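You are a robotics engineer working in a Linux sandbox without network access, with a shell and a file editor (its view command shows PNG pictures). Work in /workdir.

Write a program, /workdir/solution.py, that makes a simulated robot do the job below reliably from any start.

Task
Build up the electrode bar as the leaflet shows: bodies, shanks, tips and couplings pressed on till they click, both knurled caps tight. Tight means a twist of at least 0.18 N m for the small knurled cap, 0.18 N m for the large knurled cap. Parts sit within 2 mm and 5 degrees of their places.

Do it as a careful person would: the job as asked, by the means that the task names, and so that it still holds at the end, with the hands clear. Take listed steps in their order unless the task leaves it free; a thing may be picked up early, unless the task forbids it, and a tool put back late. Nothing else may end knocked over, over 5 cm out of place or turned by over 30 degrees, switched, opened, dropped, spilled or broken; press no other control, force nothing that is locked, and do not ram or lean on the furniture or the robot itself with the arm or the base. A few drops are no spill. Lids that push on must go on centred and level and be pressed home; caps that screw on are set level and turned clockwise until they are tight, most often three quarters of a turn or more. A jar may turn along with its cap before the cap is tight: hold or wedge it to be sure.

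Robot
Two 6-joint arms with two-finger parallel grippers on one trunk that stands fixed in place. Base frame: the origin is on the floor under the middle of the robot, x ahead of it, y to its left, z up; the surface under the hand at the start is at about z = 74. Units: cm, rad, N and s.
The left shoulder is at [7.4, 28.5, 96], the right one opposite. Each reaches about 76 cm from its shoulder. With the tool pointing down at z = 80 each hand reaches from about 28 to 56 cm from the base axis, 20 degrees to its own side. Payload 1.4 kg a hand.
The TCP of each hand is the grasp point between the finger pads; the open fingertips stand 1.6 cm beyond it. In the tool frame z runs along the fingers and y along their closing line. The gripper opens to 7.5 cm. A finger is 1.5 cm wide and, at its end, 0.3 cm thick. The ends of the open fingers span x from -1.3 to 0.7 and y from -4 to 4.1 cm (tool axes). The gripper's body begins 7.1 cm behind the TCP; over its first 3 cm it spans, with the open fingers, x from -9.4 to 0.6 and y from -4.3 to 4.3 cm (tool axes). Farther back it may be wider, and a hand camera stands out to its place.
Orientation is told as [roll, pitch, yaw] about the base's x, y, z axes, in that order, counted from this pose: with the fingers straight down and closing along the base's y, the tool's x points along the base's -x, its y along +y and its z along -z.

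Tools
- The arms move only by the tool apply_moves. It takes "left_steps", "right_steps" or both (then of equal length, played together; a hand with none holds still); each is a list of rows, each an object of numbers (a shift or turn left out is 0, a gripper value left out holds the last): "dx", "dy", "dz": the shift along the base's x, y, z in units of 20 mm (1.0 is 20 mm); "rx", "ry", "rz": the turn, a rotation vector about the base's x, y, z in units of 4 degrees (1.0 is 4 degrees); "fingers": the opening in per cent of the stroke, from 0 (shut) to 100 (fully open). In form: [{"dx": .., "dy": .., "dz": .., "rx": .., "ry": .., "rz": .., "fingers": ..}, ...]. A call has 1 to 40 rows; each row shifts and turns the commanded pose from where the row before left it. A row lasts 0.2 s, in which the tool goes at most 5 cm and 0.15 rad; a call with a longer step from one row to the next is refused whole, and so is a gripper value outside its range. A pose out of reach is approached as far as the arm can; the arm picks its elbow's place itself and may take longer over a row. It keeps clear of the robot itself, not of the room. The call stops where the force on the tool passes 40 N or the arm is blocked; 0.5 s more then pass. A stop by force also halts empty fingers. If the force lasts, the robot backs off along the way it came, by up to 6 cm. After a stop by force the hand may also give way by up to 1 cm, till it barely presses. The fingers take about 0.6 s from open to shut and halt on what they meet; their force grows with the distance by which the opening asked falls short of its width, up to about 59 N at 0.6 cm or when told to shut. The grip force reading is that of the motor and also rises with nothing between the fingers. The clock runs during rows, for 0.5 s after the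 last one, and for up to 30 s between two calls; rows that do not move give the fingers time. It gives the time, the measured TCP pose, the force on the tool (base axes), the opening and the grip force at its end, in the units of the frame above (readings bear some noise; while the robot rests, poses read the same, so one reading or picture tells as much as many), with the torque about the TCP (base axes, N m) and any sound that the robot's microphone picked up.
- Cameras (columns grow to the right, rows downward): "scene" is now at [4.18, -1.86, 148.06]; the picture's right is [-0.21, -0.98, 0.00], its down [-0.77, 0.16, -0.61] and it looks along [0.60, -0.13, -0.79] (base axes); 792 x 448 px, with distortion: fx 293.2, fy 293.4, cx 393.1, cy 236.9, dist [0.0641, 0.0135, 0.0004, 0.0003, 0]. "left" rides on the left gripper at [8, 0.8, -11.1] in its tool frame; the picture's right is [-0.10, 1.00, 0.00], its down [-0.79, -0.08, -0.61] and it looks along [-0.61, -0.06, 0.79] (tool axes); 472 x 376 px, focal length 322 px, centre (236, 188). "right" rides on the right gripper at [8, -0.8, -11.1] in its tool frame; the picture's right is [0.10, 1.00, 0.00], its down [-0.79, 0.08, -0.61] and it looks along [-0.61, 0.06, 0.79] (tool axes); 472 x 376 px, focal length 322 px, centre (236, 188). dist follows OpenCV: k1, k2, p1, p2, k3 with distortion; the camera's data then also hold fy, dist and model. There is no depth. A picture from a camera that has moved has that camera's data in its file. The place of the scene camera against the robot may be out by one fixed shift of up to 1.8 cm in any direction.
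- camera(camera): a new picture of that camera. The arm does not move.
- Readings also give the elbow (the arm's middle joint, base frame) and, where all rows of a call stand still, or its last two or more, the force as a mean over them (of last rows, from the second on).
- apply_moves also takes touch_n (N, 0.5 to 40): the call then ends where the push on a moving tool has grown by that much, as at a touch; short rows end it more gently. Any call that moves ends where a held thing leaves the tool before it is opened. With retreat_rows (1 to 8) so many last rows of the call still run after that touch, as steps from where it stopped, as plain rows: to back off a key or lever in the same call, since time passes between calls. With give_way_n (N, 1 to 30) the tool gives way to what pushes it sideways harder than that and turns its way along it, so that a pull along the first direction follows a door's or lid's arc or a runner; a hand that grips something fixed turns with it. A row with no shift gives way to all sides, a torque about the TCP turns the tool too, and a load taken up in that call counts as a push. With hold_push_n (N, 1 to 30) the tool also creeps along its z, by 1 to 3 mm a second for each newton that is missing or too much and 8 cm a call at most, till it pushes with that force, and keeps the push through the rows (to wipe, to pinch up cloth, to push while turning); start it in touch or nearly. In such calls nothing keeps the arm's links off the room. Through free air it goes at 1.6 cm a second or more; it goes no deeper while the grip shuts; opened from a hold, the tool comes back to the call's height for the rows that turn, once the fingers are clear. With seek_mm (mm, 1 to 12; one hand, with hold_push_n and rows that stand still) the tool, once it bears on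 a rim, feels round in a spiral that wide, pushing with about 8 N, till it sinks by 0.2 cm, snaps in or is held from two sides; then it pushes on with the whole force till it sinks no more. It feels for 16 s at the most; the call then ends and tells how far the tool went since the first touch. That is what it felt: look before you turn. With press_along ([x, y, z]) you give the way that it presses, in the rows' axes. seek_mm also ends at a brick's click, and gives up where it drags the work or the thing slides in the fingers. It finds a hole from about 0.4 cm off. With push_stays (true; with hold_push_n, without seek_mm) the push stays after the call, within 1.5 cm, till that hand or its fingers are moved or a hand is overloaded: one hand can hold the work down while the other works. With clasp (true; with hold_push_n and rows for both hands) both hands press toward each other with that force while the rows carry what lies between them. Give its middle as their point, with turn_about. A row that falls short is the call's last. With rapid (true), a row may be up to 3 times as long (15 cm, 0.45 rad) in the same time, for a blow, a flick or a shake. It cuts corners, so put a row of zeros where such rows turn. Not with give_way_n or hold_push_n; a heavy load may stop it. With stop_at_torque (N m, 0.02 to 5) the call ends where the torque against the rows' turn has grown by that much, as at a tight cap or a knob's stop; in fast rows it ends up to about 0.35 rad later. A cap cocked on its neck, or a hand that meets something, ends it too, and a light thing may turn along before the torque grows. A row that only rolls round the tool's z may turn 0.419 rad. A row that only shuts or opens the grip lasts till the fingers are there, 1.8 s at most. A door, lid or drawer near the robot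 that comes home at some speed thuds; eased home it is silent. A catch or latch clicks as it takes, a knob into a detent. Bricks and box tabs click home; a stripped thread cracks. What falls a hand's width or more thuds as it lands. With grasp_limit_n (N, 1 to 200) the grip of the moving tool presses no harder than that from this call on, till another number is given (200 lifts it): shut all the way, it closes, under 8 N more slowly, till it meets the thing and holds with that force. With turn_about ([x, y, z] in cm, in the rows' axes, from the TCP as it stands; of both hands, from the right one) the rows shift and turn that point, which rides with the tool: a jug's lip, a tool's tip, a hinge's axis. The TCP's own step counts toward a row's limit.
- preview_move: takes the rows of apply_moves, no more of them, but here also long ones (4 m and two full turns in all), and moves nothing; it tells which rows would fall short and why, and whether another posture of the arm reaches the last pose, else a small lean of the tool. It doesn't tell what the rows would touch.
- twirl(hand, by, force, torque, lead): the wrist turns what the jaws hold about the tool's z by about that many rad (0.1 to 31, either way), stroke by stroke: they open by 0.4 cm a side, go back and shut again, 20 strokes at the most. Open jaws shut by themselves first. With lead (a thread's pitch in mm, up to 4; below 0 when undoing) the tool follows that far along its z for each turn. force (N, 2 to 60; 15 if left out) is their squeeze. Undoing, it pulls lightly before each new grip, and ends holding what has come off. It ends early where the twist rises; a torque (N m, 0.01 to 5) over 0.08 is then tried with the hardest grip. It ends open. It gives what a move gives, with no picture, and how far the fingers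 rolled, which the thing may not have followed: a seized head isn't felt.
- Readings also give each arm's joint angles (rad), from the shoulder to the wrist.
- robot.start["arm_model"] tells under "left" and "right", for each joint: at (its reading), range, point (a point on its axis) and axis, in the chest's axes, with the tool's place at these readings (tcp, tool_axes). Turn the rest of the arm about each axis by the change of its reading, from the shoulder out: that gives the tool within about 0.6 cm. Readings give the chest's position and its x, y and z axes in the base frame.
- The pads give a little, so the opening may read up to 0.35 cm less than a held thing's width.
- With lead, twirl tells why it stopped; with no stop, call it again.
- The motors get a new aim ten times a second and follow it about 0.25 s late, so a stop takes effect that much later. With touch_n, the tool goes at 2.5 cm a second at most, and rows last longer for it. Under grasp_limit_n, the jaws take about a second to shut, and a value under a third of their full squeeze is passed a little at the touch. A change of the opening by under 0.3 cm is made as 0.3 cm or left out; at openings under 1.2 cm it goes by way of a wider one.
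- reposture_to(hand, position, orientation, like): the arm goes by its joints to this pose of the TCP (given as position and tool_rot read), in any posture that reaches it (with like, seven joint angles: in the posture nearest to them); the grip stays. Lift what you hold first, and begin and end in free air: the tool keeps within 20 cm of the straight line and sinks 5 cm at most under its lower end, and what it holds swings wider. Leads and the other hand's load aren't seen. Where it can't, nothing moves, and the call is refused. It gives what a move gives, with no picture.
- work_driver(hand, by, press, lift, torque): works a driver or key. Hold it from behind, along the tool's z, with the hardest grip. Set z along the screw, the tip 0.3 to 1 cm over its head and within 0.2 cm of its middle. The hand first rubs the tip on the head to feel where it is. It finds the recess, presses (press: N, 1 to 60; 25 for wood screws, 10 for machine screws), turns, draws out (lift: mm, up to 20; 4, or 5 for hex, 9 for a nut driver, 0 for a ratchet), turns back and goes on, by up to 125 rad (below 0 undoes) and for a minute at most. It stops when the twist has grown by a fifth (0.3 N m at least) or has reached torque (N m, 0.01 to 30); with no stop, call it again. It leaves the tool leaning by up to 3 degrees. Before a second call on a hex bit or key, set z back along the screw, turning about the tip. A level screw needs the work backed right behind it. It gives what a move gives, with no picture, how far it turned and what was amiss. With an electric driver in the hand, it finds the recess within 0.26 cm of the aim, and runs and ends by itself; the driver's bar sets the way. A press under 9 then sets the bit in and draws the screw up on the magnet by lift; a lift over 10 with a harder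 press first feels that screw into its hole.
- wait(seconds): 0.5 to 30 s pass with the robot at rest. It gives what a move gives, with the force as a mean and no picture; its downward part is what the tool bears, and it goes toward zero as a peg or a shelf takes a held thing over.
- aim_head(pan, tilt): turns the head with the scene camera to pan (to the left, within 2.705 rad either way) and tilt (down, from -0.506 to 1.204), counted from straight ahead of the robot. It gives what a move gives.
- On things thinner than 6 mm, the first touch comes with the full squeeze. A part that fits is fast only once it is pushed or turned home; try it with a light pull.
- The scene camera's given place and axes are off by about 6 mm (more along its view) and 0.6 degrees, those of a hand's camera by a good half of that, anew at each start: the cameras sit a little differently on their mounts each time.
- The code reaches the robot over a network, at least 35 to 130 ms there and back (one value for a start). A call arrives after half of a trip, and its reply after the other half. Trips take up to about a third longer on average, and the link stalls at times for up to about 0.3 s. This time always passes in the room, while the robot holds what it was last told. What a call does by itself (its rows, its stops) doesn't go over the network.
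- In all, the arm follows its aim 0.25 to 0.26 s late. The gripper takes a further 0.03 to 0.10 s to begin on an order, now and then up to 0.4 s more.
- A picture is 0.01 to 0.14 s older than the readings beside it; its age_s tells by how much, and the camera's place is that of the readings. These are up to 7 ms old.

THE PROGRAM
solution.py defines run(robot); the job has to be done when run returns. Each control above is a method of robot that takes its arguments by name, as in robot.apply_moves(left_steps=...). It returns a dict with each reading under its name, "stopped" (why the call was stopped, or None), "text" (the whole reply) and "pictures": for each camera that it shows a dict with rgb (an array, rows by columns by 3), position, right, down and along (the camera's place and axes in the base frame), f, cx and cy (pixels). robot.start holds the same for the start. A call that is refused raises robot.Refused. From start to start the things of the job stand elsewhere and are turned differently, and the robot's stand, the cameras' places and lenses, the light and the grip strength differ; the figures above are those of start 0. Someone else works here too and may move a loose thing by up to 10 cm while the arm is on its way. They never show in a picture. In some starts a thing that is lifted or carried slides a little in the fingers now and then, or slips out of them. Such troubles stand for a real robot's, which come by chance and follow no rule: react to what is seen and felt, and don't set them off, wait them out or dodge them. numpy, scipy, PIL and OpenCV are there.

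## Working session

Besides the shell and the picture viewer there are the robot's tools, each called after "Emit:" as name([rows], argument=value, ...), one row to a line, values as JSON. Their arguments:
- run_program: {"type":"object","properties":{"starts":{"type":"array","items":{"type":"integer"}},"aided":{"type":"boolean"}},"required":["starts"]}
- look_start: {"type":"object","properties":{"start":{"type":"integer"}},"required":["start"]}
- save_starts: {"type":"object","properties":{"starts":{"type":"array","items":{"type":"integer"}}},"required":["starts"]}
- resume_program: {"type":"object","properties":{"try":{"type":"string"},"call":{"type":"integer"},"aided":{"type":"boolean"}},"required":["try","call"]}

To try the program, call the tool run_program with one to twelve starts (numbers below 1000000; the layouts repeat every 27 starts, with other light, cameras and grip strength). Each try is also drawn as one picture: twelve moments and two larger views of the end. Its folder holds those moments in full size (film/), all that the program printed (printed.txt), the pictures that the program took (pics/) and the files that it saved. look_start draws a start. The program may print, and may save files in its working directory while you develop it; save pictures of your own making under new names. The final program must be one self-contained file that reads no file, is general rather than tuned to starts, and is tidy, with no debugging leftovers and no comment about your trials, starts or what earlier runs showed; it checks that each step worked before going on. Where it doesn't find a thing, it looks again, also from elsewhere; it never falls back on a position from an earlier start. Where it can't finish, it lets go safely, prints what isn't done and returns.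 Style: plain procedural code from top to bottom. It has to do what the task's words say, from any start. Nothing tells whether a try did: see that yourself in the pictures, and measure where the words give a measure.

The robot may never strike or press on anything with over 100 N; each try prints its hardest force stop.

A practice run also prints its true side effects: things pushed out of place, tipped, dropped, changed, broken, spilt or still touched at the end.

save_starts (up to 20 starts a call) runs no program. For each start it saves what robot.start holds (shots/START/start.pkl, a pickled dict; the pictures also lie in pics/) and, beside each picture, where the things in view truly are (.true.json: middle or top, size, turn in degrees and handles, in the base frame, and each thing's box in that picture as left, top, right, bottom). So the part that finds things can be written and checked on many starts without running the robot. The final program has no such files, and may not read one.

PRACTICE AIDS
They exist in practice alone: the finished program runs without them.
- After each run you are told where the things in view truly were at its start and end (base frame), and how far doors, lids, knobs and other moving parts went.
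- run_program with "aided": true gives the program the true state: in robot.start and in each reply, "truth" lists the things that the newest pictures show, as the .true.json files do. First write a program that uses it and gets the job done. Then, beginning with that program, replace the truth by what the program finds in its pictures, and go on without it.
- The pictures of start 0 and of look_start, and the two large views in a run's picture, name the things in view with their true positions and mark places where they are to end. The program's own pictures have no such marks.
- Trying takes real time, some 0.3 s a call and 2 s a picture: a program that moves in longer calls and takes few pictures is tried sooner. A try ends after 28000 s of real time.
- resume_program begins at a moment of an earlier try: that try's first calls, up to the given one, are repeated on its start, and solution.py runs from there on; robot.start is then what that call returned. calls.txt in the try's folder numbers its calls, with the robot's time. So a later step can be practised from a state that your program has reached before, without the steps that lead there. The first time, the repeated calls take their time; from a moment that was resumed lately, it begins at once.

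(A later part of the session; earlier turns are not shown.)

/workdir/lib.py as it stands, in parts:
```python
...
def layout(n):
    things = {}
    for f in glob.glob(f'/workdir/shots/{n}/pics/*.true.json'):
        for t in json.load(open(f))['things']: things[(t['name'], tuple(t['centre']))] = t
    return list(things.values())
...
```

```bash
cd /workdir && cat src/p6*.py src/p7*.py
```

```text
# ---------------------------------------------------------------------------------------------- looking round

def wake(robot):
    WORLD.update(robot=robot, lens={}, clicks=0)
    for name, shape in SHAPES.items():
        THINGS[name] = dict(shape, name=name, state='lost', pos=np.zeros(3), rot=np.eye(3), sunk=0.0)
    for hand in SIDE:
        ARM[hand] = dict(offset=np.zeros(6), shift=np.zeros(3), slack=np.zeros(6), trim=np.zeros(6), mount=nominal_mount(hand),
                         sightings=[], calibrated=False, held=None, weight=0.0, bearing=np.zeros(3))
    note(robot.start)
    for hand, arm in ARM.items():
        arm['command'] = arm['read']
        view = make_view(hand, robot.start['pictures'][hand])
        WORLD['lens'][hand] = dict(f=view['f'], centre=view['centre'], dist=None, size=view['image'].shape[:2])
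        fit_mount(hand, [view])


def look(hand, points, distance, earlier=(), gap=0.0):
    """Takes a picture of these points with an empty hand."""
    station = viewpoint(hand, points, distance, earlier, gap)
    park(OTHER[hand])
    travel(hand, *station, gap)
    stay(hand, 1)
    return photograph(hand)


def patch(middle, half):
    """Points on the bench round a place."""
    steps = np.linspace(-half, half, 5)
    return np.array([(middle[0] + x, middle[1] + y, TABLE + 1.5) for x in steps for y in steps])


def nearer_hand(point):
    return 'left' if point[1] > 0 else 'right'


def find_furniture(scene):
    """Finds the leaflet and the holders in a picture from the head, which is first lined up with the bar."""
    camera = camera_on_bar(scene)
    fit_bar(camera, arm_mask(scene), (8, 6, 4, 3, 2, 2), spread(1.5, 1.5, 1.5, .01, .01, .01))
    scene['pos'], scene['rot'] = compose(WORLD['bar'], camera['pos'], camera['rot'])
    for name in FURNITURE:
        THINGS[name]['state'] = 'lost'
    for name in FURNITURE:
        search([name], [scene])
    map_bench()


def calibrate_hand(hand):
    """Looks at the bar from several sides to learn where the hand truly is. Gives the pictures."""
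    arm, views = ARM[hand], []
    line = np.stack(np.meshgrid((-3, 3), np.linspace(-16, 16, 9), [BAR_TOP]), -1).reshape(-1, 3)
    for distance, gap in ((33, 7.5), (28, 1.4), (26, 3.5), (26, 1.4), (30, 1.4), (34, 1.4)):
        near = line[line[:, 1] * SIDE[hand] > (-20 if distance > 29 else -5)]
        views.append(look(hand, carried(*WORLD['bar'], near), distance, views, gap))
        fit_mount(hand, views)
        place_view(views[-1])
        sight_bar(views[-1], arm_mask(views[-1], 6))
        calibrate()
        arm['calibrated'] = len(arm['sightings']) > 1
        if len(arm['sightings']) > 3:
            return views
    raise Trouble(f"the {hand} hand can't be calibrated")


def sweep(hand):
    """Pictures of the bench on this hand's side."""
    middle = WORLD['bar'][0]
    places = ((62, 8), (64, 26), (58, 44), (38, 42), (38, 24), (35, 6))
    return [look(hand, patch((x, middle[1] + y * SIDE[hand]), 10), 31) for x, y in places]


def survey():
    """Calibrates both hands and finds everything on the bench."""
    for hand in ('right', 'left'):
        must(play(hand, jointwise(hand, ARM[hand]['q'], readings_for(hand, *parking(hand)))))
    note(WORLD['robot'].aim_head(pan=-0.1, tilt=0.98))
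    scene = photograph('scene')
    find_bar(scene)
    find_furniture(scene)
    views = []
    for hand in ARM:
        views += calibrate_hand(hand)
        find_furniture(scene)
        views += sweep(hand)
    for view in views:
        place_view(view)
    for name in FURNITURE:
        THINGS[name].update(settle(THINGS[name], views + [scene]))
    search(list(STEPS), views)
    found = [middle_of(thing)[:2] for thing in THINGS.values() if thing['state'] == 'loose' and thing['name'] != 'leaflet']
    WORLD['floor'] = ConvexHull(np.vstack(found + [bar_pieces()[1][:, :2]])).equations
    map_bench()


def lost_parts():
    return [name for name in STEPS if THINGS[name]['state'] == 'lost']


def find_again(thing):
    """Looks for a lost part where it was last, then round that place, then all over the bench."""
    last = middle_of(THINGS['black holder'] if 'tube' in thing['name'] and not thing['pos'].any() else thing)
    views = []
    for half, distance in ((6, 22), (12, 32), (12, 32)) if last[0] > 20 else ():
        views.append(look(nearer_hand(last), patch(last, half), distance, views))
        search(lost_parts(), views)
        if thing['state'] != 'lost':
            return
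    for hand in (nearer_hand(last), OTHER[nearer_hand(last)]):
        search(lost_parts(), sweep(hand))
        if thing['state'] != 'lost':
            return
    raise Trouble(f"the {thing['name']} is nowhere to be seen")


def examine(thing):
    """Takes close looks at a loose part, till it is plain how it lies."""
    views = []
    map_bench()
    for _ in range(3):
        points = np.vstack(pieces_of(thing))[::7]
        views.append(look(nearer_hand(points[0]), points + 0.3 * UP, 19, views))
        found = settle(thing, views)
        print('  examine', fmt(middle_of(found)), 'fit %.2f seen %.2f lead %.2f' % (found['fit'], found['seen'], found['lead']), off_truth(found), snap(views[-1], found))  #D
        if found['fit'] > 0.5 and found['seen'] > 0.4:
            thing.update(found)
            if found['lead'] > 0.1:
                return
        elif found['seen'] > 0.4:
            break
    if found['fit'] <= 0.5:
        thing['state'] = 'lost'
        search(lost_parts(), views)
        raise Trouble(f"the {thing['name']} isn't where it was")


# ---------------------------------------------------------------------------------------------- handling

def raised(station, height):
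    return station[0] + height * UP, station[1]


def holder_of(thing):
    return next((hand for hand, arm in ARM.items() if arm['held'] == thing['name']), None)


def track(thing):
    """Sets a held part's pose from its hand's."""
    thing['pos'], thing['rot'] = compose(pose(holder_of(thing)), *thing['grasp'])
    return thing


def tool_for(thing, grasp, near):
    """The tool pose that holds the part by this grasp, turned round its axis as little as can be from a given one."""
    axis = (near[1] @ grasp[1])[:, 2]
    tilt = np.cross(axis, thing['rot'][:, 2])
    rot = turn(unit(tilt) * angle_between(axis, thing['rot'][:, 2])) @ near[1]
    return thing['pos'] - rot @ grasp[0], rot


def between_fingers(tool, thing):
    """The part's pose in the tool frame, once the fingers have centred it."""
    pos, rot = relative(tool, thing['pos'], thing['rot'])
    return pos * [1, 0, 1], about(1, np.arctan2(rot[0, 2], rot[2, 2]))


def measure_held(thing, view):
    """Finds how a part sits in the fingers, from the picture of the hand that holds it."""
    tool = view['tools'][view['name']]
    track(thing)
    mask = clutter(view, thing)[0]
    if thing['colour'] != 'dark':
        mask &= ~arm_mask(view, 4) | grown(mask & ~arm_mask(view, 4), 6)
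    both = np.kron(np.eye(2), tool[1])
    prior = both @ spread(0.25, 0.08, 0.25, 0.01, 0.05, 0.01) @ both.T
    guesses = [thing, refine(thing, view, prior, (0.4, 0.25, 0.15), mask)]
    found = max((sharpen(guess, view, prior, thing, 0 * mask) for guess in guesses), key=lambda guess: guess['fit'])
    print('  held %.2f' % found['fit'], fmt(change_of(thing, found)[:3] @ tool[1]), '%.1fdeg' % np.degrees(change_of(thing, found)[3:] @ tool[1][:, 1]), off_truth(found), snap(view, found))  #D
    if found['fit'] > 0.5:
        thing['grasp'] = relative(tool, found['pos'], found['rot'])


def take(thing, hold):
    """Shuts a hand on a part, after a last look at it from between the fingers."""
    hand, arm = hold['hand'], ARM[hold['hand']]
    park(OTHER[hand])
    map_bench()
    travel(hand, *backed(*hold['tool'], BACK_OFF), hold['gap'])
    reach(hand, *backed(*hold['tool'], BACK_OFF), 0.3)
    view = photograph(hand)
    if thing['state'] == 'loose':
        found = refine(thing, view, resting_prior(thing, 0.2))
        fit = found['fit']  #D
        if found['fit'] < 0.5:
            print('  take failed', fit, snap(view, found))  #D
            thing['examined'] = False
            raise Trouble(f"the {thing['name']} isn't between the fingers")
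        found = sharpen(found, view, resting_prior(thing, 0.2), thing, arm_mask(view))
        print('  take %.2f %.2f' % (fit, found['fit']), fmt(change_of(thing, found)[:3]), off_truth(found), snap(view, found))  #D
    else:
        found = dict(thing, **dict(zip(('pos', 'rot'), compose(local_bar(view), *relative(WORLD['bar'], thing['pos'], thing['rot'])))))
    tool = tool_for(found, hold['grasp']['pose'], hold['tool'])
    reach(hand, *backed(*tool, 1.5), 0.2, step=1.0)
    reach(hand, *tool, 0.15, step=0.8)
    grasp = between_fingers(pose(hand), found)
    must(stay(hand, 1, 0.0))
    width = 2 * grip_drum(thing)[2]
    show(hand, 'shut %.2f' % width, tool)  #D
    if abs(arm['gap'] - width) > 0.3:
        back_away(hand, hold['gap'])
        thing['examined'] = False
        raise Trouble(f"the fingers didn't close on the {thing['name']}")
    thing['grasp'] = grasp
    arm.update(held=thing['name'], bearing=grasp[0] + grasp[1] @ thing['middle'])


def loosen(hand, gap, push=0.0):
    """Eases off to a light push and opens the fingers."""
    arm = ARM[hand]
    arm.update(weight=-push, trim=np.zeros(6))
    eased = command_for(hand, arm['q'])
    play(hand, straight(arm['command'], eased, 1.0) + [eased])
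    stay(hand, 1, gap)
    arm['weight'] = 0.0


def back_away(hand, gap, push=0.0):
    """Lets go and draws the fingers back."""
    ARM[hand]['held'] = None
    loosen(hand, gap, push)
    move(hand, *backed(*pose(hand), BACK_OFF), step=1.0)


def pick(thing, hold):
    hand = hold['hand']
    take(thing, hold)
    height = thing['sunk'] + 2
    thing.update(state='held', sunk=0.0)
    ARM[hand]['weight'] = weight_of(thing)
    must(move(hand, *raised(pose(hand), height), step=0.8, pause=2))
    measure_held(thing, photograph(hand))


def set_down(thing, hold, place):
    """Puts a held part on the bench, to be taken anew."""
    hand = hold['hand']
    travel(hand, *raised(hold['tool'], 2))
    reach(hand, *raised(hold['tool'], 2), 0.3)
    measure_held(thing, photograph(hand))
    tool = tool_for(place, thing['grasp'], hold['tool'])
    reach(hand, *raised(tool, 0.7), 0.2, step=0.8)
    must(move(hand, *raised(tool, -0.5), step=0.3, pause=1))
    show(hand, 'down', tool)  #D
    middle = middle_of(track(thing))
    thing.update(placed(thing, np.r_[middle[:2], middle_of(place)[2]], place['rot']), state='loose', examined=False)
    back_away(hand, hold['gap'])


def local_bar(view):
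    """The bar's pose as a hand's picture shows it. Near this posture it cancels what the arm's model misses."""
    mask = arm_mask(view, 4)
    for thing in THINGS.values():
        if thing['state'] != 'lost' and thing['name'] != 'leaflet':
            mask |= grown(paint(np.zeros_like(mask), view, pieces_of(track(thing) if holder_of(thing) else thing)), 4)
    camera = sight_bar(view, mask)
    if camera is None:
        print('  no sighting')  #D
        return WORLD['bar']
    calibrate()
    place_view(view)
    return compose((view['pos'], view['rot']), *inverted(camera['pos'], camera['rot']))


CAP_PITCH, TIGHT = 0.15, 0.3
SEARCH = [(0, 0)] + [(r * np.cos(a), r * np.sin(a)) for r, count in ((0.2, 6), (0.38, 10))
                     for a in np.arange(count) * 2 * np.pi / count]


def insert(thing, hold):
    """Lowers a held part into or onto its place. Where it meets a rim, it is tried a little to each side."""
    hand = hold['hand']
    entries = STEPS[thing['name']][2]
    travel(hand, *raised(hold['tool'], entries[0] + 1.3))
    reach(hand, *raised(hold['tool'], entries[0] + 1.3), 0.3)
    view = photograph(hand)
    seat = seat_of(thing['name'], local_bar(view))
    print('  seat', fmt(seat['pos'] - seat_of(thing['name'])['pos']), fmt(np.degrees(seat['rot'][:2, 2])))  #D
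    measure_held(thing, view)
    tool = tool_for(seat, thing['grasp'], hold['tool'])
    for entry in entries:
        for x, y in SEARCH:
            aim = (tool[0] + [x, y, 0], tool[1])
            reach(hand, *raised(aim, entry + 0.6), 0.08, thing['grasp'][0], 0.8)
            before = track(thing)['pos'] - seat['pos']  #D
            must(move(hand, *raised(aim, max(entry - 1.4, -0.4)), step=0.25, pause=1))
            height = track(thing)['pos'][2] - seat['pos'][2]
            print('  peck', entry, fmt([x, y]), 'from', fmt(before), 'to', fmt(thing['pos'] - seat['pos']), 'F', fmt(ARM[hand]['force']))  #D
            if height < entry - 0.55:
                tool = aim
                break
        else:
            raise Trouble(f"the {thing['name']} doesn't go in")
    must(move(hand, *raised(tool, -0.5), step=0.4, pause=1))
    print('  in', fmt(track(thing)['pos'] - seat['pos']), 'F', fmt(ARM[hand]['force']))  #D
    thing.update(seat_of(thing['name']), state='set')
    if STEPS[thing['name']][3] != 'press' or lever(*pose(hand)) > 8:
        back_away(hand, hold['gap'])
        photograph(hand)  #D
        print('  left', off_truth(thing))  #D


def press(thing):
    """Pushes a part straight down, harder and harder, till it clicks."""
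    clicks = 1 + sum(THINGS[name]['state'] == 'mounted' and step[3] == 'press' for name, step in STEPS.items())
    if not holder_of(thing):
        take(thing, pressing_hold(thing))
    hand = holder_of(thing)
    arm = ARM[hand]
    pos, rot = pose(hand)
    r0 = arm['read'][0]; print('  lever %.1f reach %.1f' % (lever(pos, rot), np.linalg.norm(pos[:2] - [6, 30 * SIDE[hand]])))  #D
    for force in (10, 15, 19, 23, 27, 30, 33, 36):
        arm['weight'] = -force
        push = command_for(hand, readings_for(hand, pos, rot))
        reply = play(hand, straight(arm['command'], push, 0.7) + [push] * 4)
        print('  press', force, fmt(arm['force']), fmt(reply[hand + '_moment']), 'moved', fmt(arm['read'][0] - r0), [t['centre'][2] for t in true_of(thing['name'])])  #D
        if WORLD['clicks'] >= clicks or reply['stopped'] or np.linalg.norm(arm['force']) > 35:
            break
    arm['q'] = readings_for(hand, pos, rot)
    back_away(hand, 2 * grip_drum(thing)[2] + 1.2, 2.0)
    photograph(hand)  #D
    print('  left', off_truth(thing))  #D
    if WORLD['clicks'] < clicks:
        raise Trouble(f"the {thing['name']} didn't click")


def advance(thing):
    """Does the next thing that a part needs."""
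    if thing['state'] == 'lost':
        find_again(thing)
    elif thing['state'] == 'set':
        {'press': press, 'screw': screw, None: lambda thing: None}[STEPS[thing['name']][3]](thing)
        thing['state'] = 'mounted'
    elif thing['state'] == 'loose' and not thing.get('examined'):
        examine(thing)
        thing['examined'] = True
    else:
        leg = plan(thing, seat_of(thing['name']), holder_of(thing))
        print('  plan', described(leg))  #D
        if np.isinf(leg['cost']):
            raise Trouble(f"there is no way to bring the {thing['name']} to its place")
        if thing['state'] == 'loose':
            pick(thing, leg['pick'])
        elif leg['place'] is None:
            insert(thing, leg['drop'])
        else:
            set_down(thing, leg['drop'], leg['place'])


def recover(thing):
    """After a step that failed: finds out whether a held part is still there, and gets the hand clear."""
    hand = holder_of(thing)
    if hand and ARM[hand]['gap'] < 2 * grip_drum(thing)[2] - 0.35:
        track(thing).update(state='lost')
        ARM[hand].update(held=None, weight=0.0)
    elif hand and thing['state'] == 'held':
        move(hand, *raised(pose(hand), 2), step=0.8, pause=2)
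        measure_held(thing, photograph(hand))
    elif hand:
        back_away(hand, ARM[hand]['gap'] + 1.2)


def mount(thing):
    """Sees a part through to its place. Gives up after some failed steps."""
    troubles = 0
    for _ in range(40):
        try:
            if thing['state'] == 'set': save(thing['name'] + ' set')  #D
            advance(thing)
        except Trouble as trouble:
            print('  TROUBLE', trouble, WORLD['robot'].n)  #D
            troubles += 1
            recover(thing)
        if thing['state'] == 'mounted' or troubles > 3:
            break
    return thing['state'] == 'mounted'


def screw(thing):
    """Turns a cap clockwise, stroke by stroke. Where the twist rises, it goes on by small steps till the cap is tight."""
    hold, stroke = turning_hold(thing)
    print('  turning', hold['hand'], np.degrees(hold['grasp']['slant']), hold['grasp']['level'], hold['cost'], np.degrees(stroke))  #D
    take(thing, hold)
    hand, arm = hold['hand'], ARM[hold['hand']]
    pos, rot = pose(hand)
    axis = pos + rot @ arm['bearing']
    angles = np.arange(0, stroke, 0.05)
    twist = 0.0
    for _ in range(int(5 * 2 * np.pi / stroke)):
        arc = [(axis + spin @ (pos - axis), spin @ rot) for spin in about(2, -angles)]
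        arm['weight'] = -4.0
        commands = [command_for(hand, readings_for(hand, *station)) for station in arc]
        play(hand, commands[:1])
        if play(hand, commands[::2] + commands[-1:], stop_at_torque=TIGHT)['stopped']:
            done = int(-turn_vector(pose(hand)[1] @ rot.T)[2] / 0.05)
            for command in commands[done + 1:done + 11]:
                twist = max(twist, play(hand, [command] * 3)[hand + '_moment'][2])
                print('    twist', twist, fmt(arm['force']))  #D
                if twist > 1.4 * TIGHT:
                    break
        turned = -turn_vector(pose(hand)[1] @ rot.T)[2]
        thing['turned'] = thing.get('turned', 0.0) + turned
        print('  stroke %.0f %.0f' % (np.degrees(turned), np.degrees(thing['turned'])), fmt(arm['force']), '%.2f' % (pose(hand)[0] - pos)[2])  #D
        if twist > 1.15 * TIGHT:
            break
        loosen(hand, hold['gap'])
        follow(hand, arc[int(turned / 0.05)::-3])
        pos = pos - CAP_PITCH * turned / (2 * np.pi) * UP
        reach(hand, pos, rot, 0.15)
        must(stay(hand, 1, 0.0))
    back_away(hand, hold['gap'])
    photograph(hand)  #D
    print('  left', off_truth(thing), true_of(thing['name']))  #D
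    if twist < TIGHT:
        raise Trouble(f"the {thing['name']} doesn't get tight")
```

```bash
cd /workdir && cat dev_x1.py harness.py dev_m.py dig.py moved.py lib.py
```

```text
def save(tag):
    import pickle
    pickle.dump((WORLD['robot'].n, {k: v for k, v in WORLD.items() if k not in ('robot', 'heights')}, ARM, THINGS), open(f"state_{tag.replace(' ', '_')}.pkl", 'wb')); open('saved.txt', 'a').write(f"{tag} {WORLD['robot'].n}\n")
def load(robot, path):
    import pickle
    n, w, a, t = pickle.load(open(path, 'rb')); WORLD.update(w, robot=robot); ARM.update(a); THINGS.update(t); robot.n = n; open('base.txt', 'w').write(str(n))
    for name, thing in THINGS.items(): thing.update(SHAPES[name])
    for name in STEPS:
        if THINGS[name]['state'] in ('mounted', 'set'): THINGS[name].update(seat_of(name))
    WORLD.setdefault('clicks', 0); note(robot.start); map_bench()
def fmt(v): return '(' + ' '.join(('%.2f' % x if abs(x) < 9.9 else '%.1f' % x) for x in np.ravel(v)) + ')'
def show(hand, tag, target=None):
    p, r = pose(hand); a = ARM[hand]
    print(f"  #{WORLD['robot'].n}", tag, fmt(p) if target is None else 'err ' + fmt(p - target[0]) + ' %.1fdeg' % np.degrees(np.linalg.norm(turn_vector(r @ target[1].T))), 'gap', a['gap'])
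def true_of(name):
    w = name.split()
    return [t for t in WORLD['robot'].truth or [] if t['name'].split()[-1] == w[-1] and (w[-1] == 'tip' or t['name'].split()[0] == w[0])]
def off_truth(thing):
    c = true_of(thing['name']); m = middle_of(thing)
    if not c: return ''
    u = min(c, key=lambda u: np.linalg.norm(u['centre'] - m))
    return 'T[%s t%.0f/%d]' % (' '.join('%.2f' % x for x in m - u['centre']), np.degrees(angle_between(thing['rot'][:, 2], UP)), u['tilt'])
def snap(view, thing, half=4.0, size=240):
    import os
    os.makedirs('snap', exist_ok=True)
    m = middle_of(thing); c = project(view, m); r = max(half, .7 * thing['extent']) * view['f'] / np.linalg.norm(m - view['pos']); k = size / (2 * r)
    M = np.array([[-k, 0, size / 2 + k * c[0]], [0, -k, size / 2 + k * c[1]]])
    im = cv2.warpAffine(np.clip(view['image'], 0, 255).astype(np.uint8), M, (size, size), flags=cv2.INTER_CUBIC)
    for p in outline(view, thing)[1]: cv2.circle(im, tuple(int(round(x)) for x in M @ np.r_[p, 1]), 0, (255, 0, 255), 1)
    cv2.imwrite('snap/%04d.png' % WORLD['robot'].n, im[..., ::-1])
    import pickle
    pickle.dump(({k: v for k, v in view.items() if k not in ('image', 'colours')}, {k: v for k, v in WORLD.items() if k not in ('robot', 'heights')}, ARM, THINGS, thing, WORLD['robot'].truth), open('snap/%04d.pkl' % WORLD['robot'].n, 'wb'))
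    return '#%d' % WORLD['robot'].n
def described(leg):
    def d(h): return '%s s%.0f l%.1f c%.1f yaw%.0f' % (h['hand'][0], np.degrees(h['grasp']['slant']), h['grasp']['level'], h['cost'], np.degrees(np.arctan2(-h['tool'][1][1, 0], -h['tool'][1][0, 0])))
    return '%.1f %s -> %s %s' % (leg['cost'], d(leg['pick']), d(leg['drop']), '' if leg['place'] is None else fmt(middle_of(leg['place'])))
def report():
    for h, a in ARM.items(): print(h, len(a['sightings']), fmt(np.degrees(a['offset'])), fmt(a['shift']), fmt(a['mount'][0]))
    print('bar', fmt(WORLD['bar'][0]), fmt(np.degrees(turn_vector(WORLD['bar'][1]))), 'lost', lost_parts())
def x_do(names):
    for name in names:
        print('==', name, 't', WORLD['robot'].t)
        if not mount(THINGS[name]): print('GAVE UP'); break
        save(name)
def force_command(hand, q, F, point, M=np.zeros(3)):
    pos, rot, points, axes = true_chain(hand, q)
    tau = np.cross(axes, point - points) @ np.asarray(F, float) / 100 + axes @ M
    return forward(hand, q + tau / JOINT_STIFFNESS)
def load_at(robot, run, n):
    import pickle
    view, w, a, t, thing, truth = pickle.load(open(f'/workdir/runs/{run}/snap/{n:04d}.pkl', 'rb'))
    WORLD.update(w, robot=robot); ARM.update(a); THINGS.update(t); robot.n = n; open('base.txt', 'w').write(str(n))
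    for name, x in THINGS.items(): x.update(SHAPES[name])
    note(robot.start); map_bench()


def run(robot):
    import sys, pickle, time, traceback
    np.set_printoptions(precision=2, suppress=True, linewidth=200)
    real = sys.stdout; sys.stdout = open('out.txt', 'w', buffering=1); t0 = time.time()
    f = open('log.pkl', 'wb'); pickle.dump(('start', {}, robot.start), f)
    class Proxy:
        Refused = robot.Refused; start = robot.start; n = 0; truth = robot.start.get('truth'); t = 0
        def __getattr__(s, name):
            def g(**k):
                r = getattr(robot, name)(**k); s.n += 1
                pickle.dump((name, k, r), f); f.flush()
                if r.get('truth'): s.truth = r['truth']
                s.t = r.get('time', s.t)
                ex = [l for l in r['text'].split('\n') if not l.startswith(('time', 'left_', 'right_', 'chest', 'head', 'left joints', 'right joints', 'taken', 'stops so far'))]
                if ex: print(f'   !! #{s.n} t={s.t}', name, {a: b for a, b in k.items() if 'steps' not in a}, ex)
                return r
            return g
    try:
        main(Proxy())
    except Exception:
        print(traceback.format_exc()); print('CRASH', file=real)
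    print('real', round(time.time() - t0), 'cpu', round(time.process_time())); sys.stdout = real
def main(robot):
    load_at(robot, '025_start2', 306)
    thing = THINGS['first tip']; hand = 'left'; arm = ARM[hand]
    view = photograph(hand); seat = seat_of(thing['name'], local_bar(view)); measure_held(thing, view)
    tool = tool_for(seat, thing['grasp'], pose(hand))
    def T(): return [(t['centre'], t['tilt'], t['foot_top_z']) for t in robot.truth if 'tip' in t['name'] and t['centre'][2] > 80]
    reach(hand, *raised(tool, 1.8), 0.08, thing['grasp'][0], 0.8)
    for h in np.arange(1.6, 0.1, -0.2):
        move(hand, *raised(tool, h), step=0.25, pause=1)
        print('%.1f' % h, fmt(track(thing)['pos'] - seat['pos']), fmt(arm['force']), T())
    pos, rot = pose(hand)
    for force in range(4, 32, 2):
        arm['weight'] = -force
        pos = np.r_[pos[:2], pose(hand)[0][2]]
        push = command_for(hand, readings_for(hand, pos, rot))
        reply = play(hand, straight(arm['command'], push, 0.7) + [push] * 3)
        print(force, fmt(track(thing)['pos'] - seat['pos']), fmt(arm['force']), T())
        if reply.get('heard'): break
    back_away(hand, 3.2, 2.0); view = photograph(hand); print(T()); snap(view, seat)
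    thing.update(seat_of(thing['name']), state='mounted')
    x_do(['blue coupling', 'red coupling'])
# compact digest of dev output: dig.py run [regex of sections] [-v]
import sys, re
run = sys.argv[1]; want = sys.argv[2] if len(sys.argv) > 2 else '.'; verbose = '-v' in sys.argv
lines = open(f'/workdir/runs/{run}/out.txt').read().split('\n')
on = True; pecks = []; out = []
def flush():
    global pecks
    if pecks:
        for e in dict.fromkeys(p[0] for p in pecks):
            ps = [p for p in pecks if p[0] == e]
            out.append(f'  pecks@{e} n={len(ps)} last {ps[-1][1]} h ' + ' '.join(p[2] for p in ps))
    pecks = []
for l in lines:
    if l.startswith('=='): flush(); on = re.search(want, l) is not None
    if not on and not re.search('Trace|Error|GAVE', l): continue
    m = re.match(r'  peck (\S+) (\(.*?\)) from .* to \(\S+ \S+ (\S+)\)', l)
    if m: pecks.append(m.groups()); continue
    if 'heard' not in l: flush()
    if not verbose and re.match(r'  (held|take \d|seat|#\d+ (shut|down)|lever|press \d|stroke|plan \S+ . sinf)|    twist', l): continue
    out.append(re.sub(r"apply_moves \{.*?\} ", '', l)[:170])
flush(); print('\n'.join(out))
# moved.py run: calls at which things that are not held move
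from lib import *
run = sys.argv[1]; R = records(run); last = {}
base = int(open(f'/workdir/runs/{run}/base.txt').read()) if os.path.exists(f'/workdir/runs/{run}/base.txt') else 0
for i, (name, k, r) in enumerate(R):
    hands = {h: (np.array(r[h + '_position']), r[h + '_finger_gap']) for h in SIDE if h + '_position' in r} or hands
    for t in r.get('truth') or []:
        key = t['name']
        if 'tip' in key: continue
        c = np.array(t['centre'])
        if key in last and np.linalg.norm(c - last[key][0]) > float(sys.argv[2] if len(sys.argv) > 2 else 0.5):
            h = min(hands, key=lambda h: np.linalg.norm(hands[h][0] - c)); d = np.linalg.norm(hands[h][0] - c)
            if d > 3.2 + 1.2 * ('tube' in key) or hands[h][1] > max(t['size'][:2]) + .3 and d > 2.5 and t['size'][0] < 2:
                print(f'#{last[key][1] + base}..{i + base}', key, last[key][0], '->', c, 'tilt', last[key][2], t['tilt'], h, 'd %.1f gap %.1f' % (d, hands[h][1]))
        last[key] = (c, i, t['tilt'])
# offline helpers: load the sources and replay logs
import glob, pickle, json, os, sys
import numpy as np, cv2
np.set_printoptions(precision=2, suppress=True, linewidth=200)
for _f in sorted(glob.glob('/workdir/src/p*.py')):
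    exec(compile(open(_f).read(), _f, 'exec'))
def records(run):
    out = []
    with open(f'/workdir/runs/{run}/log.pkl', 'rb') as f:
        while True:
            try: out.append(pickle.load(f))
            except EOFError: return out
def reset(start):
    ARM.clear(); WORLD.clear(); WORLD['clicks'] = 0
    for hand in SIDE:
        ARM[hand] = dict(offset=np.zeros(6), shift=np.zeros(3), slack=np.zeros(6), mount=nominal_mount(hand), sightings=[], calibrated=False, held=None)
    note(start)
    for hand in SIDE: ARM[hand]['command'] = ARM[hand]['read']
def layout(n):
    things = {}
    for f in glob.glob(f'/workdir/shots/{n}/pics/*.true.json'):
        for t in json.load(open(f))['things']: things[(t['name'], tuple(t['centre']))] = t
    return list(things.values())
def montage(tiles, cols, path):
    H = max(t.shape[0] for t in tiles); W = max(t.shape[1] for t in tiles)
    tiles = [np.pad(np.clip(t, 0, 255).astype(np.uint8), ((0, H - t.shape[0]), (0, W - t.shape[1]), (0, 0))) for t in tiles]
    while len(tiles) % cols: tiles.append(tiles[0] * 0)
    cv2.imwrite(path, np.vstack([np.hstack(tiles[i:i + cols]) for i in range(0, len(tiles), cols)])[..., ::-1])
def replay_survey(run, hands=('right', 'left')):
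    R = records(run); reset(R[0][2]); views = []
    for hand in SIDE: fit_mount(hand, [make_view(hand, R[0][2]['pictures'][hand])])
    for i, (name, k, r) in enumerate(R[1:], 1):
        note(r)
        if name != 'camera': continue
        v = make_view(k['camera'], r['pictures'][k['camera']]); v['n'] = i; v['raw'] = r['pictures'][k['camera']]['rgb']; views.append(v)
        if v['name'] == 'scene': find_bar(v); continue
        if v['name'] not in hands: continue
        own = [u for u in views if u['name'] == v['name']]
        if len(own) <= 4:
            sight_bar(v, arm_mask(v, 6)); calibrate()
            if len(own) == 4: fit_mount(v['name'], own); ARM[v['name']]['calibrated'] = True; calibrate()
    for v in views: place_view(v)
    return views
def part_axis(t):
    a, b = np.radians(t['yaw']), np.radians(t['tilt'])
    return np.array([-np.cos(a) * np.sin(b), -np.sin(a) * np.sin(b), np.cos(b)])
def fresh_things():
    THINGS.clear()
    for name, shape in SHAPES.items(): THINGS[name] = dict(shape, name=name, state='lost', pos=np.zeros(3), rot=np.eye(3), sunk=0.0)
def short_name(n):
    w = n.split()
    return 'tip' if w[-1] == 'tip' else w[0] + ' ' + w[-1]
def drawn(view, things=None, k=1):
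    im = cv2.resize(np.clip(view.get('raw', view['image']), 0, 255).astype(np.uint8), None, fx=k, fy=k, interpolation=cv2.INTER_CUBIC)
    for t in things if things is not None else THINGS.values():
        if t['state'] == 'lost' or not in_picture(view, middle_of(t), 5): continue
        px = (outline(view, t)[1] + .5) * k - .5
        for p in px: cv2.circle(im, (int(round(p[0])), int(round(p[1]))), 0, (255, 0, 255), 1)
    return im if view['name'] == 'scene' else np.ascontiguousarray(im[::-1, ::-1])
def compare(truth):
    for t in THINGS.values():
        c = [u for u in truth if short_name(u['name']) == short_name(t['name'])]
        if t['state'] == 'lost': print(f"{t['name']:14s} LOST", [u['centre'] for u in c]); continue
        m = middle_of(t); u = min(c, key=lambda u: np.linalg.norm(u['centre'] - m)) if c else None
        print(f"{t['name']:14s} {m} fit {t['fit']:.2f} seen {t['seen']:.2f} axis {t['rot'][:,2]}", '' if u is None else f"err {m - u['centre']} dir {t['rot'][:,2] @ part_axis(u):.2f}")
def replay006(n, skip=1):
    L = pickle.load(open(f'/workdir/runs/006_start{n}/log.pkl', 'rb')); S = pickle.load(open(f'/workdir/shots/{n}/start.pkl', 'rb'))
    reset(S); views = []
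    WORLD['bar'] = (np.array([46.8, -12, 74.]), about(2, -0.03))
    for d in L:
        note(d['r'])
        v = make_view(d['cam'], d['pic']); v['raw'] = d['pic']['rgb']; views.append(v)
    views = [v for v in views if v['name'] != 'scene']
    for h in SIDE: fit_mount(h, [v for v in views if v['name'] == h][::3])
    for v in views[::skip]:
        place_view(v); c = sight_bar(v, arm_mask(v, 6)); v['cam'] = c; calibrate()
        if len(ARM[v['name']]['sightings']) >= 4: ARM[v['name']]['calibrated'] = True
    for v in views: place_view(v)
    return views
def true_thing(t):
    name = short_name(t['name']); name = 'first tip' if name == 'tip' else name
    if 'holder' in name: return None
    ax = part_axis(t) * (-1 if name == 'long shank' else 1)
    return placed(dict(SHAPES[name], name=name, state='loose'), np.array(t['centre']), axis_frame(ax), 2.2 if 'tube' in name else 0.0)
def closeup(view, thing, half=4.0, size=200, ev=False):
    m = middle_of(thing); c = project(view, m); r = half * view['f'] / np.linalg.norm(m - view['pos']); k = size / (2 * r)
    M = np.array([[-k, 0, size / 2 + k * c[0]], [0, -k, size / 2 + k * c[1]]])
    src = np.clip(view.get('raw', view['image']), 0, 255).astype(np.uint8) if not ev else np.dstack([(127 + 127 * weighed(view, thing)).astype(np.uint8)] * 3)
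    im = cv2.warpAffine(src, M, (size, size), flags=cv2.INTER_CUBIC)
    for p in outline(view, thing)[1]: cv2.circle(im, tuple(int(round(x)) for x in M @ np.r_[p, 1]), 0, (255, 0, 255), 1)
    cv2.putText(im, '%s %.2f' % (thing['name'], thing.get('fit', 0)), (2, 10), 0, .4, (255, 255, 0), 1)
    return im
exec(open('/workdir/dev_x1.py').read())
class _R: truth = None; n = 0; t = 0
def load_snap(run, n):
    view, w, a, t, thing, truth = pickle.load(open(f'/workdir/runs/{run}/snap/{n:04d}.pkl', 'rb'))
    WORLD.clear(); ARM.clear(); THINGS.clear(); WORLD.update(w, robot=_R); ARM.update(a); THINGS.update(t); _R.truth = truth; _R.n = n
    for name, x in THINGS.items(): x.update(SHAPES[name])
    thing.update(SHAPES[thing['name']])
    R = _cache.setdefault(run, None) or records(run); _cache[run] = R
    base = int(open(f'/workdir/runs/{run}/base.txt').read()) if os.path.exists(f'/workdir/runs/{run}/base.txt') else 0
    i = n - base
    while R[i][0] != 'camera': i -= 1
    view['raw'] = R[i][2]['pictures'][view['name']]['rgb']; view['image'] = cv2.GaussianBlur(view['raw'].astype(np.float32), (0, 0), 0.6)
    return view, thing
_cache = {}
def with_bar(view, camera, k=2, things=()):
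    im = cv2.resize(view['raw'], None, fx=k, fy=k, interpolation=cv2.INTER_CUBIC)
    for p in (project(camera, BAR_EDGES[0]) + .5) * k - .5: cv2.circle(im, (int(round(p[0])), int(round(p[1]))), 1, (0, 255, 255), -1)
    for t in things:
        for p in (outline(view, t)[1] + .5) * k - .5: cv2.circle(im, (int(round(p[0])), int(round(p[1]))), 0, (255, 0, 255), 1)
    return np.ascontiguousarray(im[::-1, ::-1])
def survey_views(run):
    R = records(run)
    n, w, a, t = pickle.load(open(f'/workdir/runs/{run}/state_survey.pkl', 'rb'))
    reset(R[0][2]); WORLD.update(w, robot=_R); THINGS.clear(); THINGS.update(t); WORLD['clicks'] = 0
    for h in a: ARM[h].update({k: a[h][k] for k in ('offset', 'shift', 'mount')})
    for name, x in THINGS.items(): x.update(SHAPES[name])
    views = []
    for i, (name, k, r) in enumerate(R[1:n + 1], 1):
        note(r)
        if name != 'camera' or k['camera'] == 'scene': continue
        v = make_view(k['camera'], r['pictures'][k['camera']]); v['raw'] = r['pictures'][k['camera']]['rgb']; v['n'] = i; views.append(v)
    truth = {}
    for name, k, r in R[:n + 1]:
        for t in r.get('truth') or []: truth[(t['name'], tuple(np.round(np.array(t['centre']) / 2)))] = t
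    return views, list(truth.values())
```

View /workdir/start0/pics/000_scene.png

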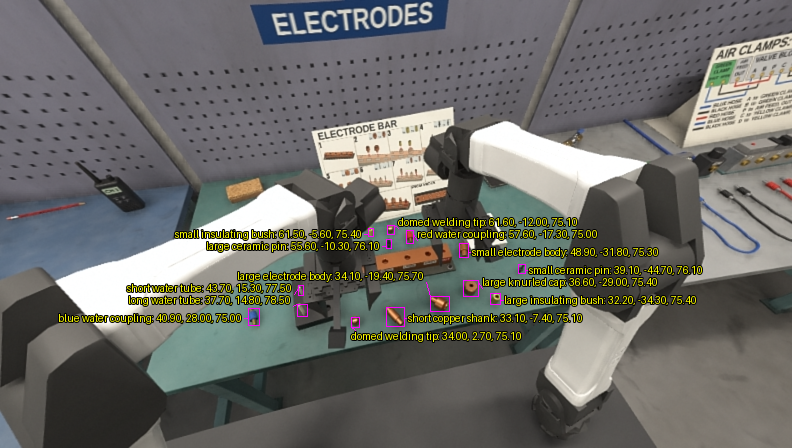

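```bash
cd /workdir && ls runs | tail -30; ls runs/026_start2; python3 - <<'E'
from lib import *
for t in layout(2): print({k:t[k] for k in t if k not in ('box','handles')})
E
```

```text
004_start0
006_start0
006_start27
006_start54
007_start0
008_start1
008_start2
009_start1
010_start1
011_start1
012_start1
012_start3
013_start1
014_start1
014_start4
015_start4
016_start4
017_start4
018_start4
019_start4
020_start4
021_start4
022_start1
023_start1
024_start1
025_start1
025_start2
025_start3
025_start5
026_start2
base.txt
calls.txt
film
film.png
log.pkl
out.txt
pics
printed.txt
snap
solution.py
{'name': 'long water tube', 'centre': [48.1, 16.2, 78.5], 'size': [0.7, 0.7, 7.8], 'yaw': -92.0, 'tilt': 0, 'foot_top_z': [74.6, 82.4]}
{'name': 'short water tube', 'centre': [54.1, 16.0, 77.5], 'size': [0.7, 0.7, 5.8], 'yaw': -92.0, 'tilt': 0, 'foot_top_z': [74.6, 80.4]}
{'name': 'small insulating bush', 'centre': [56.8, 3.5, 75.4], 'size': [1.4, 1.4, 2.8], 'yaw': -40.0, 'tilt': 0, 'foot_top_z': [74.0, 76.8]}
{'name': 'small ceramic pin', 'centre': [39.1, -18.4, 76.1], 'size': [1.3, 1.3, 4.2], 'yaw': -145.0, 'tilt': 0, 'foot_top_z': [74.0, 78.2]}
{'name': 'large insulating bush', 'centre': [37.7, -4.8, 75.4], 'size': [1.8, 1.8, 2.8], 'yaw': 48.0, 'tilt': 0, 'foot_top_z': [74.0, 76.8]}
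{'name': 'long copper shank', 'centre': [56.7, -4.0, 75.1], 'size': [2.2, 2.2, 7.6], 'yaw': 29.0, 'tilt': 90, 'foot_top_z': [74.0, 76.2]}
{'name': 'domed welding tip', 'centre': [53.8, 23.3, 75.1], 'size': [2.0, 2.0, 2.3], 'yaw': -149.0, 'tilt': 0, 'foot_top_z': [74.0, 76.3]}
{'name': 'short copper shank', 'centre': [61.7, -17.3, 75.1], 'size': [2.2, 2.2, 5.6], 'yaw': 27.0, 'tilt': 90, 'foot_top_z': [74.0, 76.2]}
{'name': 'domed welding tip', 'centre': [39.3, 7.6, 75.1], 'size': [2.0, 2.0, 2.3], 'yaw': -15.0, 'tilt': 0, 'foot_top_z': [74.0, 76.3]}
{'name': 'small knurled cap', 'centre': [49.6, -53.6, 75.4], 'size': [2.6, 2.6, 2.8], 'yaw': -73.0, 'tilt': 0, 'foot_top_z': [74.0, 76.8]}
{'name': 'large electrode body', 'centre': [31.0, -25.2, 75.7], 'size': [3.4, 3.4, 4.4], 'yaw': 18.0, 'tilt': 90, 'foot_top_z': [74.0, 77.4]}
{'name': 'large knurled cap', 'centre': [56.7, -19.5, 75.4], 'size': [3.4, 3.4, 2.8], 'yaw': -57.0, 'tilt': 0, 'foot_top_z': [74.0, 76.8]}
{'name': 'blue water coupling', 'centre': [38.4, 19.5, 75.0], 'size': [2.0, 2.0, 4.8], 'yaw': 23.0, 'tilt': 90, 'foot_top_z': [74.0, 76.0]}
{'name': 'red water coupling', 'centre': [50.7, 7.0, 75.0], 'size': [2.0, 2.0, 4.8], 'yaw': 89.0, 'tilt': 90, 'foot_top_z': [73.6, 76.4]}
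{'name': 'white stem holder', 'centre': [54.0, -39.0, 75.3], 'size': [11.2, 12.0, 2.6], 'yaw': -90.0, 'tilt': 0, 'foot_top_z': [74.0, 76.6]}
{'name': 'black shank holder', 'centre': [54.0, 13.2, 75.4], 'size': [10.4, 17.0, 2.8], 'yaw': -92.0, 'tilt': 0, 'foot_top_z': [74.0, 76.8]}
```

```bash
cd /workdir && grep -h -i "body\b.*robot\|robot's body\|Refus" runs/02*/out.txt | cut -c1-400 | head -5; python3 - <<'E'
from lib import *
for n in range(20):
    L=layout(n)
    w=[t for t in L if 'white' in t['name']]; b=[t for t in L if 'black' in t['name']]
    P=np.array([t['centre'][:2] for t in L if 'holder' not in t['name']])
    if w and b:
        mid=(np.array(w[0]['centre'])+b[0]['centre'])[:2]/2
        print(n,len(P),mid, (P-mid).min(0),(P-mid).max(0))
    else: print(n,len(P),P.min(0),P.max(0))
E
cat runs/026_start2/out.txt | cut -c1-200 | tail -32
```

```text
   !! #63 t=88.5 apply_moves {} ["right hand out of reach, approached as far as the arm can: row 3 (row 3: the arm would meet the robot's body; short by 2.4 cm and 0.0 rad)"]
0 16 [ 32.2 -44.7] [61.6 28. ]
1 15 [ 32.7 -48.1] [70.  28.4]
2 14 [ 54.  -12.9] [-23.  -40.7] [ 7.7 36.2]
3 16 [ 32.4 -51.7] [68.6 29.2]
4 15 [ 32.3 -40.5] [69.5 27.6]
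5 15 [ 33.5 -26.2] [64.2 37.9]
6 15 [ 30.2 -49.4] [62.  27.9]
7 14 [60.7   3.95] [-23.   -34.35] [13.5  37.15]
8 14 [58.05 -4.65] [-23.45 -39.35] [16.75 32.95]
9 15 [ 37.  -32.8] [75.5 38.7]
10 14 [56.55 -0.35] [-22.45 -40.05] [ 9.25 39.45]
11 16 [ 32.9 -52.5] [61.2 26.1]
12 16 [ 31.8 -26.4] [65.5 35.9]
13 16 [ 31.3 -31.3] [62.8 34.9]
14 16 [ 37.5 -39.8] [65.2 28.2]
15 14 [57.8  -1.95] [-22.2  -35.15] [12.3  37.35]
16 16 [ 30.7 -65.8] [66.5 16.4]
17 16 [ 31.8 -34.6] [61.3 27.9]
18 16 [ 32.7 -32.2] [62.4 36. ]
19 16 [ 33.  -32.3] [64.8 36.9]
  held 0.84 (-0.01 -0.00 0.03) 0.8deg T[0.56 0.05 0.24 t1/1] #307
1.6 (-0.04 0.08 1.50) (3.50 -2.20 -0.20) [([47.9, -1.7, 85.3], 1, [84.2, 86.5])]
1.4 (-0.03 0.06 1.54) (0.40 1.10 -0.50) [([47.9, -1.7, 85.4], 1, [84.3, 86.6])]
1.2 (0.06 -0.08 1.35) (-0.20 -0.10 0.80) [([48.0, -1.8, 85.3], 1, [84.1, 86.4])]
1.0 (0.06 -0.08 1.33) (1.20 -0.50 1.00) [([48.0, -1.8, 85.3], 1, [84.1, 86.4])]
0.8 (0.07 -0.09 1.21) (2.00 -2.30 2.80) [([48.0, -1.8, 85.1], 1, [84.0, 86.3])]
0.6 (0.07 -0.06 1.20) (-0.50 0.60 2.20) [([48.0, -1.8, 85.1], 1, [84.0, 86.3])]
0.4 (0.10 -0.06 1.12) (-0.80 1.70 2.10) [([48.0, -1.8, 85.1], 1, [83.9, 86.2])]
0.2 (0.10 -0.06 1.11) (-3.40 3.60 1.00) [([48.0, -1.8, 85.1], 1, [83.9, 86.2])]
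4 (0.03 -0.04 1.05) (1.90 -2.10 3.60) [([48.0, -1.8, 85.1], 1, [83.9, 86.2])]
6 (-0.02 -0.12 0.92) (0.80 -0.30 6.70) [([48.0, -1.8, 85.0], 1, [83.8, 86.2])]
8 (-0.06 -0.08 0.74) (-1.90 2.00 6.80) [([48.0, -1.8, 84.9], 1, [83.7, 86.0])]
10 (-0.08 -0.08 0.60) (2.50 -1.20 8.90) [([48.0, -1.8, 84.8], 1, [83.6, 85.9])]
12 (-0.11 -0.09 0.48) (-1.30 1.30 11.1) [([48.0, -1.8, 84.7], 1, [83.6, 85.9])]
14 (-0.17 -0.04 0.38) (-2.00 0.80 13.4) [([48.0, -1.8, 84.7], 1, [83.5, 85.9])]
   !! #327 t=479.6 apply_moves {} ['heard: snap']
16 (-0.23 -0.02 -0.00) (-0.60 0.70 13.4) [([48.0, -1.8, 84.3], 1, [83.2, 85.5])]
[([48.0, -1.8, 84.4], 1, [83.2, 85.5])]
== blue coupling t 484.2
  TROUBLE the blue coupling is nowhere to be seen 369
  TROUBLE the blue coupling is nowhere to be seen 407
  TROUBLE the blue coupling is nowhere to be seen 445
  TROUBLE the blue coupling is nowhere to be seen 483
GAVE UP
real 192 cpu 4
```

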